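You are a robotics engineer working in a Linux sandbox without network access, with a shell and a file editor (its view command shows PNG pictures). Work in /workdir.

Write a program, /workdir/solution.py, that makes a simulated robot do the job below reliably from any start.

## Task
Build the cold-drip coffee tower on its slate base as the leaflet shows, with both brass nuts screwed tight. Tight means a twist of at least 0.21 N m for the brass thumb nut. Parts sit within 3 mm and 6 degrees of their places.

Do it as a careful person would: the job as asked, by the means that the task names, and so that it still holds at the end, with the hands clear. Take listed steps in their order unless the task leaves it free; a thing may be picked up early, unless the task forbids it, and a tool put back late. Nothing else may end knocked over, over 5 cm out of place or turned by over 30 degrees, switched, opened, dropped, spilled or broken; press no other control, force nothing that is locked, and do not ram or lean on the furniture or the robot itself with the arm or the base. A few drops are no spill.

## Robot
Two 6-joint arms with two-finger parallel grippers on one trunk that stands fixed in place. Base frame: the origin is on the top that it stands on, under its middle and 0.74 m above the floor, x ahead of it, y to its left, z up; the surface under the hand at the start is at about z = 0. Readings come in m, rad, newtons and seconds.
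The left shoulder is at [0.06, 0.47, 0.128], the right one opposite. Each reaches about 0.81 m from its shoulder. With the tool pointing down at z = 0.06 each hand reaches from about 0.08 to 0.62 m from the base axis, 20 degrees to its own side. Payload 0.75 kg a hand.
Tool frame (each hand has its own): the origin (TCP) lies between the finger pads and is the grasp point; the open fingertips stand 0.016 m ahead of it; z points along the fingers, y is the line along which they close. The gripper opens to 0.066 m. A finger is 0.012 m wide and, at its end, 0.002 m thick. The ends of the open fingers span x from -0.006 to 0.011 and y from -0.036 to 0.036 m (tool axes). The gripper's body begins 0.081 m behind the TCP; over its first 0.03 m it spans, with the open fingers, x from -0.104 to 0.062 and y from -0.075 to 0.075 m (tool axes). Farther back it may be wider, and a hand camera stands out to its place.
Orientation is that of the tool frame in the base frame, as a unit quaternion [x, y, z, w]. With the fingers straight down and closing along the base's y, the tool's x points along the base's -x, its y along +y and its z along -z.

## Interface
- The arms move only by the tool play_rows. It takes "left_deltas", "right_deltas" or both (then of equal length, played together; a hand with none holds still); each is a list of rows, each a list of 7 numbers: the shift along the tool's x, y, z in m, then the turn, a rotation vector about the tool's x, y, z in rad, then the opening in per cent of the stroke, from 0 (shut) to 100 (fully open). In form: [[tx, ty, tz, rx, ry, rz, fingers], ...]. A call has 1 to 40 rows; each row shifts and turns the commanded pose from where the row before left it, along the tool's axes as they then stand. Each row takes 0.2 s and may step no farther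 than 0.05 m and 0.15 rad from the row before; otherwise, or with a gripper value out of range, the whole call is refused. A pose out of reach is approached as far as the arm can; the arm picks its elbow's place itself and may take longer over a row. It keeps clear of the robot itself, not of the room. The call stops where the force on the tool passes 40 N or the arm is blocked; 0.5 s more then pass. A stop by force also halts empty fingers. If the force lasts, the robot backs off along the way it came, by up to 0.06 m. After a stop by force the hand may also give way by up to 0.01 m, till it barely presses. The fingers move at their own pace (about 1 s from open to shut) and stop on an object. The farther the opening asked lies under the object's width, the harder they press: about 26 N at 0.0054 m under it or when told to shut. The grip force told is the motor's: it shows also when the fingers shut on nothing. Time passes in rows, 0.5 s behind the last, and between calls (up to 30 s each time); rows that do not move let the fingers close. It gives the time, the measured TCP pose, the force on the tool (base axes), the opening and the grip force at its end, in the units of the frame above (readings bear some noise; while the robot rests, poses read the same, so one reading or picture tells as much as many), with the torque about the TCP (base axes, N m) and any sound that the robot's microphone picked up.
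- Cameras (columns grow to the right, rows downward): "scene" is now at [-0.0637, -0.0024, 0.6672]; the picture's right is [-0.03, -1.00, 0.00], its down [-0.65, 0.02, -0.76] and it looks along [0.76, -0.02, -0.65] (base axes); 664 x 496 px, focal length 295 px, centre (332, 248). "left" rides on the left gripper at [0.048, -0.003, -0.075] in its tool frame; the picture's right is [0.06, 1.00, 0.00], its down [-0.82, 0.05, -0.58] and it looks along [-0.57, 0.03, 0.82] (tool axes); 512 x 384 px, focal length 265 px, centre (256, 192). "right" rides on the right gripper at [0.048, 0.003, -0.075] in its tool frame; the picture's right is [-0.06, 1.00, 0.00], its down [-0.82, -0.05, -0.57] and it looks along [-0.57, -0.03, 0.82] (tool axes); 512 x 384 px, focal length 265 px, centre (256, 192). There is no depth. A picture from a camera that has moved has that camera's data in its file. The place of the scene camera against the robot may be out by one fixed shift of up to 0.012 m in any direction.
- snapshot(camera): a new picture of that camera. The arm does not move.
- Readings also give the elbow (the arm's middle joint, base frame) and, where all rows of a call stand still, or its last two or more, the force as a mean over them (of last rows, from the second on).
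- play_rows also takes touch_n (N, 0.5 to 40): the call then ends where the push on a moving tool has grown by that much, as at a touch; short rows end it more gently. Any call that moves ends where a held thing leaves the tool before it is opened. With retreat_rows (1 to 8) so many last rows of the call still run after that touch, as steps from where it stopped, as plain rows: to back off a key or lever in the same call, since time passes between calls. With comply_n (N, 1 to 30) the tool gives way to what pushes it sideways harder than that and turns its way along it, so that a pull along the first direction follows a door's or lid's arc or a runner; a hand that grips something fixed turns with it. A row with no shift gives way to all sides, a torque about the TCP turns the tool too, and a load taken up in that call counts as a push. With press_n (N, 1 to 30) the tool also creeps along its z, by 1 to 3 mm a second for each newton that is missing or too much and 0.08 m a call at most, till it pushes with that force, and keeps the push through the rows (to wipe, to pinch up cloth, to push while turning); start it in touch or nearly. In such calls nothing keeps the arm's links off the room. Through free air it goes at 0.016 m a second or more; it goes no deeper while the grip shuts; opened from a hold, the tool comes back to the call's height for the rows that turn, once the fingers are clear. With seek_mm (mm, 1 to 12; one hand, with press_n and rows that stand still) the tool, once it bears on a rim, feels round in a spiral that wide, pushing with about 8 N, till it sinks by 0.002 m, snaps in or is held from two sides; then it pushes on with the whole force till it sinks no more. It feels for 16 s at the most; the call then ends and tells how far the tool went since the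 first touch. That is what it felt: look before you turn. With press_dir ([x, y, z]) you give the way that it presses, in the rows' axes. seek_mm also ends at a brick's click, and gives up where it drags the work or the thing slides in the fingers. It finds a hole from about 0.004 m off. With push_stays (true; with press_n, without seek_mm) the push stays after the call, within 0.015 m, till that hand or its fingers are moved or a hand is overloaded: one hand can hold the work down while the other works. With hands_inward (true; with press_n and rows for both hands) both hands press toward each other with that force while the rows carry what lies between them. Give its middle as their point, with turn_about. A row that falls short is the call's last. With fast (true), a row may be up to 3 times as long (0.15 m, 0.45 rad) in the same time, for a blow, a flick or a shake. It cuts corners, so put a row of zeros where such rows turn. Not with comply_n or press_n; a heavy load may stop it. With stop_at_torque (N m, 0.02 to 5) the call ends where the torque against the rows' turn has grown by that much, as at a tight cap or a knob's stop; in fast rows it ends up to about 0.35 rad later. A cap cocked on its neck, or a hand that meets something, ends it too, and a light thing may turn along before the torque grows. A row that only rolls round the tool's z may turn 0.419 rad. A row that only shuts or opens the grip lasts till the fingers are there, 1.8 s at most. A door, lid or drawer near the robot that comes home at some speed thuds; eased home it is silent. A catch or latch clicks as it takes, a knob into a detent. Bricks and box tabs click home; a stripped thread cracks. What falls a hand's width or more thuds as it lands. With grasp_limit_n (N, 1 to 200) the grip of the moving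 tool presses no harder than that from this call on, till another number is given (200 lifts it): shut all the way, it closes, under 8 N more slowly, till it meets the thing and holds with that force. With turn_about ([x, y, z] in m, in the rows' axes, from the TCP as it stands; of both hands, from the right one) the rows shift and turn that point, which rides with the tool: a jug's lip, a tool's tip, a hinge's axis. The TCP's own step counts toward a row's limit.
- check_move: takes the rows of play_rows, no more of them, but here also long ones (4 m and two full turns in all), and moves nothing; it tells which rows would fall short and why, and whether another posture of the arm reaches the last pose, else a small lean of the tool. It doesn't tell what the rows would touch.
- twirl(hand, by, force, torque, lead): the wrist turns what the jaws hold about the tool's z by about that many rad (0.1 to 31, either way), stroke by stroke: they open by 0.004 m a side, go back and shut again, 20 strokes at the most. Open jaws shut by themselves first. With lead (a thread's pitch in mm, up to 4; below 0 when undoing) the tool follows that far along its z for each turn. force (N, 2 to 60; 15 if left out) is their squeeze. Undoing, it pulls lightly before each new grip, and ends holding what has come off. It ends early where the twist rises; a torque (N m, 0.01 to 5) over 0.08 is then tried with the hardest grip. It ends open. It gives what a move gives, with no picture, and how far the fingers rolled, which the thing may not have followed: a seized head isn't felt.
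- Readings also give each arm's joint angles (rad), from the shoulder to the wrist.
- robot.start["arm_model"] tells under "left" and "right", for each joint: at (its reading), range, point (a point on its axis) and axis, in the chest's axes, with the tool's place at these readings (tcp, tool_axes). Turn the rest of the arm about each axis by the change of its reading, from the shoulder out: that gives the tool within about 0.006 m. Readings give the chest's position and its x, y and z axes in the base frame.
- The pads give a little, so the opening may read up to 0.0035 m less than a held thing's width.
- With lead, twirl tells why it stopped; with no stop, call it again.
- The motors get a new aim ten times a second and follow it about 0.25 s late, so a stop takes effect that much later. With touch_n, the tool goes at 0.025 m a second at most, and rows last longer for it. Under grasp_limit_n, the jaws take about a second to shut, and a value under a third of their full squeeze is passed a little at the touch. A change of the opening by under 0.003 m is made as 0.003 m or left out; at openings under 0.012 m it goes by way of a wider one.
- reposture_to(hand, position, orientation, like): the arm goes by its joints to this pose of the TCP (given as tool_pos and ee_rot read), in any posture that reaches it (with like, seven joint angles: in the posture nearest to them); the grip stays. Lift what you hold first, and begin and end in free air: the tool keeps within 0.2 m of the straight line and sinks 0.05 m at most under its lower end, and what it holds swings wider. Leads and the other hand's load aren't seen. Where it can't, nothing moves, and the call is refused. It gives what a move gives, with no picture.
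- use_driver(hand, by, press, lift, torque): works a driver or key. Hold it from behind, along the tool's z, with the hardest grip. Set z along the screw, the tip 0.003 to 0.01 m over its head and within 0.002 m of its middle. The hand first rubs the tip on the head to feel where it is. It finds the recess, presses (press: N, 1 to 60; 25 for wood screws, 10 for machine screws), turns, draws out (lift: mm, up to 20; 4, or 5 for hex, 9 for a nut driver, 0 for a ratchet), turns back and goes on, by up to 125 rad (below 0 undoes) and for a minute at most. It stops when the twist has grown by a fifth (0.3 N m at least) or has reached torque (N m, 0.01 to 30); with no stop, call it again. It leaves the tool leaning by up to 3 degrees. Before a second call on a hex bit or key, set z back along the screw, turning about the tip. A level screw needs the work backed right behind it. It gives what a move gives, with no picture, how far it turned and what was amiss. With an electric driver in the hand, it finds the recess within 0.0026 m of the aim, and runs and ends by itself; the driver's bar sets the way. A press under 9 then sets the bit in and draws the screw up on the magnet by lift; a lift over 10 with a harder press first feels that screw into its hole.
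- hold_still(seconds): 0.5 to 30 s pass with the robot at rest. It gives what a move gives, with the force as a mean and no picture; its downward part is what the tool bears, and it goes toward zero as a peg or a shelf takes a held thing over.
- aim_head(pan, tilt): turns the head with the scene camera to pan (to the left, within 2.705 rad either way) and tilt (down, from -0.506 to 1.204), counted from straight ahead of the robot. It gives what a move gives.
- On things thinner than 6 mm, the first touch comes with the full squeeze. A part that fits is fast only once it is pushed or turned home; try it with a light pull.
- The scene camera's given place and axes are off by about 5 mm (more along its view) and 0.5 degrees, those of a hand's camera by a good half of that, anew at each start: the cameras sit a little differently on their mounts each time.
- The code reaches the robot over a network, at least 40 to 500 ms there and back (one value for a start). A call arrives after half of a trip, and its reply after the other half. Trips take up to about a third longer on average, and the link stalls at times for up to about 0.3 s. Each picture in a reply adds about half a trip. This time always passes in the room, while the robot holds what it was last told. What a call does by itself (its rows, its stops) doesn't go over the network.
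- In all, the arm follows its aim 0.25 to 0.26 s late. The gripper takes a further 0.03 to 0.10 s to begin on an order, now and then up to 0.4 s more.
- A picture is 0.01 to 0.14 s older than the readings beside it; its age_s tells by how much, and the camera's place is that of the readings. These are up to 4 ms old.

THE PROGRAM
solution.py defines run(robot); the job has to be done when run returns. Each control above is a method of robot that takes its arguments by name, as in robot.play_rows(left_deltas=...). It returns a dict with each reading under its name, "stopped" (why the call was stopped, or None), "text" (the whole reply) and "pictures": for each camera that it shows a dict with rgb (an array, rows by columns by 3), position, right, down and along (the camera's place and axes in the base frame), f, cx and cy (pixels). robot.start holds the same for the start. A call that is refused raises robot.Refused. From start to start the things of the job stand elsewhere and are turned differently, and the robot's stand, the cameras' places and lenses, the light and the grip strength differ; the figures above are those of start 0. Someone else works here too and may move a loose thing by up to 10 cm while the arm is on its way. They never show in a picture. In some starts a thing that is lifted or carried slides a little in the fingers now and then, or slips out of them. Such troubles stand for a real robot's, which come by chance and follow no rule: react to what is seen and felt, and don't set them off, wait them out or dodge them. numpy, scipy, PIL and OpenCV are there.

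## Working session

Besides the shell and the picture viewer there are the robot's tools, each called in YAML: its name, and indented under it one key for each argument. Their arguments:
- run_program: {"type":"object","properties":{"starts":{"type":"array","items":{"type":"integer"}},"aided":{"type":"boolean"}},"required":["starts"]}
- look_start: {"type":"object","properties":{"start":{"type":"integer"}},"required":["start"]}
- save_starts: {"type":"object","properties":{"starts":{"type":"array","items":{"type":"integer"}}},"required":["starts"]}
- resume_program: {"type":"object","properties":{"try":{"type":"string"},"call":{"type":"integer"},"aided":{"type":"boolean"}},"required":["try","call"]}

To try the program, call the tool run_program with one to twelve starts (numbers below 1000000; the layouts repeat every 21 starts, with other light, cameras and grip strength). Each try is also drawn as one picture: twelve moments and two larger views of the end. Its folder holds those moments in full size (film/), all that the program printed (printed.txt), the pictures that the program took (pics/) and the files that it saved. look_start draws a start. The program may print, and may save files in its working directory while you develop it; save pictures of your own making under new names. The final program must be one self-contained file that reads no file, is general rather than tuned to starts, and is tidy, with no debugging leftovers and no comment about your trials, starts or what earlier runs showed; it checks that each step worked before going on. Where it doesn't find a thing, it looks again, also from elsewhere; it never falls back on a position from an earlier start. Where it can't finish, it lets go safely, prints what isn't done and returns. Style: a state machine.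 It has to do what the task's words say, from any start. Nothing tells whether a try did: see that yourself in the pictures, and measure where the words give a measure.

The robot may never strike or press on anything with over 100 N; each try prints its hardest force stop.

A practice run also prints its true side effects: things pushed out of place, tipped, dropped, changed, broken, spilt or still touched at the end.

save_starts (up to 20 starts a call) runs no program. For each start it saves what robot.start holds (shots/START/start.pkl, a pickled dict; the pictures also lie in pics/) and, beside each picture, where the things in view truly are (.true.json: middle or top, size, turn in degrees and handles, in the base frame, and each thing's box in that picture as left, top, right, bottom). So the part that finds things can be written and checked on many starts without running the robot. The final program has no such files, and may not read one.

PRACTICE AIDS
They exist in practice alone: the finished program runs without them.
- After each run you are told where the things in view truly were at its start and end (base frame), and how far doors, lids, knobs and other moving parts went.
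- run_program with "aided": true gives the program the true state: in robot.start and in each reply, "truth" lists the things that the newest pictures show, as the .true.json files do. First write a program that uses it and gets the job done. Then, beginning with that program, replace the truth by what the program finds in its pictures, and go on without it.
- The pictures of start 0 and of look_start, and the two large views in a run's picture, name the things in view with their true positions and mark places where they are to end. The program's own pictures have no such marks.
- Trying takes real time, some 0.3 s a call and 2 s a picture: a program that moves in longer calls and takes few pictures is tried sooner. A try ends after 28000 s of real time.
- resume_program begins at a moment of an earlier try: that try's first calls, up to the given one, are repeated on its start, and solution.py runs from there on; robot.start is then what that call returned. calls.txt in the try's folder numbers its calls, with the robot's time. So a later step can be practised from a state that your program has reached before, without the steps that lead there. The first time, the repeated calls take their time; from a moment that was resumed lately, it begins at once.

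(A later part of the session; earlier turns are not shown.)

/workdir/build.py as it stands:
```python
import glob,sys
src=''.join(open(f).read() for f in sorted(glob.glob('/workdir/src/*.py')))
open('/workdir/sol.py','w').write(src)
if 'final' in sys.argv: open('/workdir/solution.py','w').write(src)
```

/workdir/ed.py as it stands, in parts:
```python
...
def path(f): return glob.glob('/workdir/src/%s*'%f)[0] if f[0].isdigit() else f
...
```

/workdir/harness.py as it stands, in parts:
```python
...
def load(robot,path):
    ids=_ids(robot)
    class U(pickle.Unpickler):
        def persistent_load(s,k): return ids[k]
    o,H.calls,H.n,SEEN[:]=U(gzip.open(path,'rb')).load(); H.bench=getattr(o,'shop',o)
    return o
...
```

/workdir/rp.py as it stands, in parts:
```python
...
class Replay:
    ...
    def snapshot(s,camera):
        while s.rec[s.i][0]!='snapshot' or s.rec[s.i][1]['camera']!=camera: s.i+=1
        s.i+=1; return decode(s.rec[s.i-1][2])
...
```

```bash
cd /workdir; python3 - <<'E'
for s in (63,71,74,65):
    L=[l.split() for l in open('runs/058_start%d/calls.txt'%s)]; o=[];t=0
    for l in L[:230]:
        d=float(l[1])-t; t=float(l[1])
        if int(l[0])>27: o.append('[%s]'%l[0] if l[3]=='snapshot' else '%.1f'%d)
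    print(s,' '.join(o)[:900])
E
cat src/47*
```

```text
63 37.2 6.2 [30] 5.8 [32] 7.8 [34] 6.6 [36] 34.0 [38] 5.4 [40] 7.3 [42] 7.9 [44] 9.3 2.3 9.2 1.9 [49] [50] 34.8 [52] 3.0 [54] 2.3 1.9 2.7 2.5 2.5 1.2 1.1 1.9 2.0 2.1 1.9 2.0 1.5 3.8 8.8 1.5 [71] 8.7 [73] 6.9 7.6 [76] 20.2 [78] 3.1 [80] 2.3 2.5 1.9 2.6 1.1 1.1 2.0 1.9 2.0 1.9 2.1 1.3 1.1 1.3 8.8 2.8 [97] 8.5 [99] 6.9 7.5 [102] 19.8 [104] 3.1 [106] 2.1 2.6 1.9 2.5 2.6 1.1 1.2 1.9 2.1 1.9 2.0 2.5 1.3 3.8 8.8 2.1 [123] 8.4 [125] 6.6 7.8 [128] 14.1 7.4 [131] 3.1 [133] 2.2 1.9 1.1 1.6 3.3 [139] 9.0 [141] 3.9 [143] 3.1 2.6 2.5 2.6 2.5 2.5 2.6 2.5 [152] 1.7 1.5 3.8 [156] 5.3 [158] 2.8 [160] 2.1 1.9 2.6 2.5 1.6 3.1 [167] 7.7 [169] 3.7 [171] 2.9 2.6 2.5 2.6 2.5 2.6 2.5 6.1 2.6 2.5 [182] 1.5 1.6 3.9 [186] 13.6 1.7 7.4 [190] 2.8 [192] 2.1 2.5 2.6 1.9 2.5 2.6 2.5 2.5 2.6 1.5 3.2 [204] 4.7 [206] 4.0 [208] 3.1 2.6 2.5 2.6 2.5 2.5 2.5 [216] 1.7 1.5 3.8 [220] 8.6 [222] 1.7 3.8 1.1 1.5 4.3 [228] 6.9 [230]
71 [28] 37.4 4.0 [31] 7.5 [33] 5.6 [35] 6.0 [37] 39.1 2.4 [40] 3.3 [42] 2.2 2.2 2.5 2.6 2.7 2.5 2.6 2.7 1.2 1.2 2.0 2.1 2.2 2.2 2.0 2.6 2.4 1.7 3.8 8.9 2.6 [64] 9.2 [66] 7.5 7.9 [69] 12.8 1.8 [72] 3.1 [74] 2.6 2.2 2.6 2.6 1.2 1.2 2.3 2.0 2.0 2.1 2.0 2.6 2.4 1.7 3.8 8.9 2.8 [92] 9.2 [94] 7.3 8.0 [97] 12.6 2.0 [100] 3.4 [102] 2.4 2.2 2.7 2.6 1.2 1.3 2.2 2.1 2.2 2.3 2.2 2.6 2.4 1.6 3.8 8.8 3.0 [120] 8.9 [122] 8.4 8.1 [125] 16.2 8.9 2.0 [129] 3.1 [131] 2.2 2.6 2.0 2.7 2.5 2.7 1.2 1.2 2.2 2.3 2.0 2.0 2.6 2.0 2.2 2.1 2.0 2.2 2.3 1.2 1.4 1.4 8.9 2.8 [156] 8.8 [158] 7.0 7.6 [161] 10.2 7.2 [164] 4.1 [166] 2.2 2.0 2.8 2.6 1.8 3.2 [173] 7.6 [175] 4.0 [177] 3.2 2.6 2.7 2.6 2.6 2.7 2.6 2.6 6.2 2.6 [188] 1.8 1.6 3.9 [192] 7.5 [194] 3.0 [196] 2.2 2.6 2.6 2.0 1.6 3.2 [203] 6.5 [205] 3.8 [207] 3.2 2.6 2.7 2.6 2.6 2.6 2.7 2.6 2.7 2.6 [218] 1.8 1.7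 3.8 [222] 12.4 6.9 [225] 3.1 [227] 2.5 2.0 2.7
74 4.8 [29] 6.2 [31] 7.7 [33] 9.4 4.2 [36] 7.3 [38] 6.6 [40] 6.8 [42] 7.1 [44] 34.9 [46] 3.3 [48] 2.3 2.0 2.5 1.2 1.1 2.0 1.9 2.0 1.9 2.6 1.9 2.2 2.0 2.6 1.9 2.0 1.4 1.3 8.8 2.4 [69] 8.0 [71] 6.3 8.4 [74] 19.3 8.9 1.4 [78] 2.8 [80] 2.0 2.0 2.5 1.2 1.2 2.1 2.0 1.9 2.0 2.5 2.1 2.3 2.2 1.9 2.0 2.1 2.6 1.3 3.8 8.8 2.3 [102] 8.7 [104] 6.7 7.8 [107] 19.1 [109] 3.1 [111] 2.3 2.0 2.5 2.6 1.1 1.2 2.1 2.2 1.9 2.2 1.9 2.4 2.1 2.2 2.1 1.6 3.7 8.8 2.2 [131] 8.3 [133] 6.8 8.0 [136] 18.1 [138] 3.0 [140] 2.3 2.5 2.6 1.9 2.6 2.6 1.1 1.2 2.0 2.1 1.9 2.0 1.9 1.4 3.8 8.8 2.2 [158] 8.7 [160] 7.1 7.6 [163] 18.7 [165] 3.1 [167] 2.3 2.0 2.5 2.6 1.1 1.2 1.9 2.0 1.9 2.2 1.9 1.6 3.7 8.8 2.0 [183] 9.0 [185] 7.4 7.3 [188] 18.5 8.9 1.8 [192] 3.1 [194] 2.1 2.0 2.5 2.6 1.1 1.2 1.9 2.0 2.1 1.7 1.4 3.8 8.7 2.0 [209] 9.1 [211] 7.5 7.2 [214] 8.8 [216] 3.1 [218] 2.1 2.0 1.7 3.2 [223] 6.6 [225] 4.0 [227] 3.1 2.6 2.5
65 [28] 37.3 7.2 [31] 4.6 [33] 6.9 [35] 4.3 [37] 7.6 [39] 6.2 [41] 6.8 [43] 9.4 1.2 [46] 38.8 2.8 8.8 1.7 [51] 3.0 [53] 2.3 1.9 2.6 1.1 1.1 2.0 1.9 1.9 1.9 2.2 2.1 2.6 2.3 1.9 2.0 1.3 3.8 8.7 2.0 [73] 8.3 [75] 6.3 7.9 [78] 20.9 8.8 2.1 [82] 3.0 [84] 2.3 2.0 2.6 1.2 1.1 1.9 2.0 2.0 1.9 2.1 2.6 2.3 2.2 1.3 3.7 8.8 2.1 [102] 8.4 [104] 6.5 7.8 [107] 21.5 8.8 1.1 [111] 2.9 [113] 2.1 1.9 2.6 2.6 1.2 1.1 1.9 2.2 1.9 1.9 2.6 1.9 2.3 2.2 1.9 1.9 2.0 2.5 1.1 1.3 1.4 8.8 1.0 [137] 8.0 [139] 6.1 8.2 [142] 16.8 [144] 3.1 [146] 2.1 2.1 2.6 1.1 1.1 1.9 2.2 1.1 3.7 8.8 3.0 [158] 7.7 [160] 6.0 8.4 [163] 17.6 8.4 [166] 3.0 [168] 2.3 1.9 2.6 1.1 1.1 2.2 2.1 2.0 1.9 1.9 2.1 1.4 1.5 1.3 8.8 1.6 [185] 7.7 [187] 6.0 8.4 [190] 15.6 [192] 3.0 [194] 2.2 2.2 2.5 1.2 1.1 2.1 2.1 2.0 1.3 3.8 8.8 3.3 [207] 8.1 [209] 6.3 8.2 [212] 11.9 5.6 [215] 3.0 [217] 2.1 1.9 1.6 3.1 [222] 9.2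 [224] 3.7 [226] 3.0 2.6 2.5 2.6
# ---------------------------------------------------------------- where to build: both arms must reach the tower's top

AT_SITE = 10 * MM
SOCKET, PIVOT = np.array([(POST_X, 0, 0), (125, 0, 0)]) * MM


def apart(pose, site):
    """How far a socket of the base lies from its place at a site."""
    return min(max(norm(carry(pose, end * SOCKET) - carry(site, flip * end * SOCKET)) for end in (1, -1))
               for flip in (1, -1))


def towed(pose, end, goal):
    """The base's poses while it is drawn by the socket at one end, in an arc, till that end lies as at the goal.

    The base follows like a trailer with its axle at the other end's pivot.
    """
    hitch, target = carry(pose, end * SOCKET), carry(goal, end * SOCKET)
    for _ in range(3):
        axle, course = carry(pose, -end * PIVOT), []
        first = heading(hitch - axle), norm(hitch - axle)
        last = first[0] + wrap(heading(target - axle) - first[0]), norm(target - axle)
        arc = np.linspace(first, last, int(norm(target - hitch) / (4 * MM)) + 2)
        for point in [axle + compass(angle) * radius for angle, radius in arc]:
            course.append(frame(point, rot_z(heading(end * (point - axle)))) @ frame(-end * SOCKET))
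            axle = carry(course[-1], -end * PIVOT)
        target = target + 0.8 * (carry(goal, end * PIVOT) - carry(course[-1], end * PIVOT))
    return course


class Siting:
    """Weighs sites for the base, and finds how to walk it there end by end."""
    ROUNDS = (((0, 1, 4, 8), 14), ((9, 10), 8), ((2, 3), 8))  # the steps to weigh, and how many sites to keep then

    def __init__(self, arms, others):
        self.arms, self.others = arms, others
        points = np.vstack([carry(thing.pose, thing.solid.skin(8 * MM)) for thing in others])
        self.kerbs = points[(points[:, 2] < 30 * MM) & (np.abs(points[:, 1]) < 0.35)]
        self.planners, left = [], list(others)
        for step in STEPS:
            part = next((thing for thing in left if thing.kind is step.kind), None)
            left = [thing for thing in left if thing is not part]
            self.planners.append(part and Planner(arms, part, left))
        self.sites = []
        for x, yaw in product((0.41, 0.43, 0.45, 0.47, 0.5), (12, 20, 30, 60, 68, 76, 85)):
            row = [frame((x, y, 0), rot_z(yaw * DEG)) for y in np.arange(-0.15, 0.16, 0.015)]
            site = max(row, key=lambda site: min(self.gap(site), 25 * MM) - 0.15 * abs(site[1, 3]))
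            self.sites += [(0.0, site)] * int(self.gap(site) > 8 * MM)
        for numbers, kept in self.ROUNDS:
            self.sites = best([(worth + self.worth(site, numbers), site) for worth, site in self.sites], kept)

    def gap(self, site):
        return BASE.distance(carry(inverse(site), self.kerbs)).min()

    def worth(self, site, numbers):
        """The less, the harder these steps would be at a site."""
        tower, cost = [Thing(KINDS["base"], site)] + [Thing(step.kind, site @ step.home) for step in STEPS], 0.0
        for number in numbers:
            planner, part, built = self.planners[number], tower[number + 1], tower[:number + 1]
            if part.kind.name == "nut":
                span, _ = best_stroke(self.arms, part.pose[:3, 3] + UP * NUT_TRAVEL / 2, self.others + built)
                cost += 6 / (0.12 + span)
            elif planner:
                way = planner.transfer(planner.part, Place(part.kind, part.pose, part.kind.sink, built), 12)
                cost += way.cost + 0.6 * max(0, way.cost - 7) ** 2 if way.taking else 30
        return -cost

    def legs(self, pose, goal, end, more):
        """The cost of the whole walk and the socket's course, for each leg that it may begin with."""
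        for share in (1, 0.7, 0.4)[:1 + more]:
            stages = towed(pose, end, nudged(pose, step_between(pose, goal) * share))
            course = [carry(stage, end * SOCKET) + UP * BASE_TOP * MM for stage in stages]
            if len(course) > 5 and cdist(course, list(SHOULDERS.values())).max(0).min() < 0.72:
                cost = 1 + len(course) / 20 + 8 * np.exp(-min(map(self.gap, stages[:0:-3])) / (8 * MM))
                short = apart(stages[-1], goal) / AT_SITE
                rests = self.legs(stages[-1], goal, -end, more - 1) if more and short > 1 else []
                yield cost + min([1.5 * short ** 2] + [rest for rest, _ in rests]), course

    def hitches(self, course):
        """Visits that put the shut fingertips over the start of a course and can follow it."""
        for room, aside in product([Room(arm, self.others, 0) for arm in self.arms], (0, -25, 25)):
            axes = tool_axes(heading(course[len(course) // 2] - SHOULDERS[room.arm.side]) + aside * DEG, 40 * DEG)
            poses = [frame(point + UP * 4 * MM, axes) @ frame(-TIP) for point in course]
            stages = [(pose, lambda room=room: room) for pose in (poses[0], backed(poses[0]), *poses[::-4])]
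            yield Visit(room.arm, Hold(None, 0, slack=0), poses[0], stages)

    def next_leg(self, pose, margin):
        """A visit and a course toward a site that is worth that much more than this pose, or None."""
        least = sum(self.worth(pose, numbers) for numbers, _ in self.ROUNDS) + margin
        walks = [(worth - 0.4 * cost, course) for worth, site in self.sites if worth > least
                 for turned_by, end in product(KINDS["base"].turns, (1, -1))
                 for cost, course in self.legs(pose, site @ turned_by, end, 2)
                 if cost < 22 and worth - 0.4 * cost > least]
        options = ((cheapest(self.hitches(course), 4), course) for _, course in best(walks, len(walks)))
        return next((option for option in options if option[0]), None)
```

```bash
cd /workdir; cat > solution.py <<'E'
def run(robot):
    s=robot.start
    for h in ('left','right'): print(h,s[h+'_tool_pos'],s[h+'_force'],s[h+'_wrist_torque'],s[h+'_joint angles'])
    print(s['stopped'])
    robot.snapshot(camera='scene'); robot.snapshot(camera='left')
    raise SystemExit
E
sed -n 84,95p runs/058_start63/calls.txt | tr '\n' ';'; echo; sed -n 58,67p runs/058_start74/calls.txt| tr '\n' ';'
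```

```text
84 376.8 s play_rows;85 377.9 s play_rows;86 379.0 s play_rows;87 381.0 s play_rows;88 382.9 s play_rows;89 384.9 s play_rows;90 386.8 s play_rows;91 388.9 s play_rows;92 390.2 s play_rows;93 391.3 s play_rows;94 392.6 s play_rows;95 401.4 s play_rows;
58 249.3 s play_rows;59 251.2 s play_rows;60 253.4 s play_rows;61 255.4 s play_rows;62 258.0 s play_rows;63 259.9 s play_rows;64 261.9 s play_rows;65 263.3 s play_rows;66 264.6 s play_rows;67 273.4 s play_rows;
```

resume_program:
  try: "058_start63"
  call: 90

```text
start 63: the program ran to its end; ended at 388 s after 2 calls; force stops 0; side effects: cd base is still touched; picture: runs/059_start63/film.png
truly, at the start (base frame, m): slate tower base middle [0.469, -0.029, 0.013], turned 146.0 degrees; cherry post middle [0.479, -0.411, 0.026], turned 93.0 degrees; cherry post middle [0.477, -0.361, 0.026], turned 93.0 degrees; wide tower shelf middle [0.48, -0.291, 0.021], turned -177.0 degrees; narrow tower shelf middle [0.475, -0.211, 0.021], turned -177.0 degrees; amber glass carafe middle [0.41, 0.149, 0.04], turned 92.0 degrees; china funnel middle [0.5, 0.151, 0.024], turned 92.0 degrees; glass brewing beaker middle [0.407, 0.247, 0.032], turned 92.0 degrees; steel coffee sieve middle [0.497, 0.249, 0.029], turned 92.0 degrees; drip spreader middle [0.624, 0.136, 0.021], turned 25.0 degrees; brass dripper middle [0.494, 0.347, 0.031], turned 92.0 degrees; blue water globe middle [0.384, 0.379, 0.042], turned -147.0 degrees; cherry globe stopper middle [0.579, 0.35, 0.022], turned 92.0 degrees; brass thumb nut middle [0.583, 0.222, 0.017], turned 92.0 degrees; brass thumb nut middle [0.581, 0.282, 0.017], turned 92.0 degrees; coffee tower leaflet middle [0.197, -0.036, 0.133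], turned 86.0 degrees
truly, at the end (base frame, m): slate tower base middle [0.441, -0.041, 0.013], turned 158.0 degrees; cherry post middle [0.479, -0.411, 0.026], turned 93.0 degrees; cherry post middle [0.477, -0.361, 0.026], turned 93.0 degrees; wide tower shelf middle [0.48, -0.291, 0.021], turned -177.0 degrees; narrow tower shelf middle [0.475, -0.211, 0.021], turned -177.0 degrees; amber glass carafe middle [0.41, 0.149, 0.04], turned 92.0 degrees; glass brewing beaker middle [0.407, 0.247, 0.032], turned 92.0 degrees; drip spreader middle [0.624, 0.136, 0.021], turned 25.0 degrees; blue water globe middle [0.384, 0.379, 0.042], turned -147.0 degrees; cherry globe stopper middle [0.579, 0.35, 0.022], turned 92.0 degrees; brass thumb nut middle [0.583, 0.222, 0.017], turned 92.0 degrees; brass thumb nut middle [0.581, 0.282, 0.017], turned 92.0 degrees; coffee tower leaflet middle [0.197, -0.036, 0.133], turned 86.0 degrees; tower glassware board middle [0.492, 0.249, 0.021], turned 92.0 degrees; tower frame board middle [0.481, -0.306, 0.008], turned 93.0 degrees; small red t-shirt middle [0.494, -0.75, 0.039], its own corners (two of the hem, then the upper outer ends) [[0.54, -0.743, 0.007], [0.499, -0.737, 0.005], [0.446, -0.679, 0.005], [0.517, -0.851, 0.005]], the middle of its top edge [0.441, -0.765, 0.011], 20% lying open
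left [0.3679, -0.0209, 0.0359] [15.5, -3.8, 10.1] [0.03, 0.16, -0.13] [0.939, 0.546, 0.0, 1.602, 0.576, 0.393, -0.915]
right [0.2882, -0.6644, 0.3183] [0.6, -0.9, -3.8] [-0.08, -0.18, 0.01] [-0.719, -0.155, 0.0, 1.44, 0.021, 1.861, -0.017]
None
```

```bash
cd /workdir; python3 build.py final; cmp solution.py good_v2.txt && echo same; python3 - <<'E'
import glob,json,os,numpy as np
for s,lo,hi in ((65,480,640),(68,380,520)):
    fs=sorted(glob.glob('runs/058_start%d/pics/*.json'%s),key=lambda f:int(os.path.basename(f).split('_')[0]))
    print(s,' '.join('%s%s(%d,%d,%d)'%(os.path.basename(f).split('_')[0],os.path.basename(f).split('_')[1][0],*(np.array(json.load(open(f))['position'])*100)) for f in fs if lo<int(os.path.basename(f).split('_')[0])<hi))
E
```

```text
same
65 487l(35,-3,16) 491l(32,1,20) 493l(40,8,12) 495l(43,9,9) 501l(45,10,12) 503l(32,1,26) 505l(35,-3,22) 518l(35,-3,19) 522l(33,0,23) 524l(52,6,17) 526l(55,6,14) 532l(57,5,17) 534l(35,-5,34) 536l(38,-8,28) 546l(38,-8,27) 550l(35,-5,31) 554r(29,-32,16) 556r(29,-32,12) 562r(30,-32,15) 569r(28,-30,34) 571r(48,-50,29) 573r(33,-11,29) 575r(32,-14,31) 577r(48,-56,24) 579r(23,-47,24) 580s(-7,1,65) 582r(27,-26,14) 584r(29,-26,11) 591r(30,-27,13) 593r(28,-17,36) 595r(30,-15,30) 603r(30,-15,27) 607r(28,-17,33) 612l(60,43,12) 614l(59,41,8) 619l(59,40,10) 621l(35,-2,35) 623l(41,-4,33) 630l(41,-4,32) 634l(36,-1,35) 638r(50,-21,29)
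68 381l(39,3,29) 387l(39,3,27) 391l(38,7,32) 396r(29,-11,9) 398r(32,-11,7) 410r(34,-12,9) 412r(19,-1,31) 414r(24,0,27) 423r(24,0,24) 427r(20,-1,29) 432l(53,31,16) 434l(55,32,14) 444l(42,32,26) 446l(53,54,21) 448l(46,12,17) 449s(-7,1,65) 451l(60,27,17) 453l(61,28,13) 459l(62,28,16) 461l(40,7,40) 463l(44,4,34) 469l(44,4,33) 473l(41,7,39) 477l(31,1,29) 479l(33,1,27) 485l(36,2,25) 510l(36,2,25)
```

```bash
cd /workdir && cmp solution.py good_v2.txt && echo same && wc -l solution.py && ls | head -80
```

```text
same
2555 solution.py
__pycache__
acc.py
aid.py
am.py
b1.pkl
b1.py
b1c.pkl
b2.pkl
b2.py
build.py
bundle.py
camerr.pkl
camerr.py
col.pkl
col.py
ctl.py
d.py
dev.py
drag1.py
drag2.py
drift.py
dry.py
e.py
e1_.py
e8a.py
e8b.py
e8c.py
ed.py
endn.py
endv.py
ex.py
f1.py
f2.py
f3.py
f3.sh
f4.py
f5.py
fg.py
fin.py
fingercal.py
fl.py
full.py
g1.py
g2.py
g3.py
g4.py
g5.py
g6.py
good_v2.txt
h1.py
harness.py
j1.py
j2.py
jolt.py
kin.py
lefts.py
legs.py
lg.sh
main1.py
mock.py
mounts.pkl
n1.py
n2.py
n3.py
n4.py
n5.py
n6.py
nut1.py
nut2.py
nut3.py
nut4.py
nuts.py
nuty.py
nutz.py
ov.py
p1.py
p2.py
pics
pics.py
```

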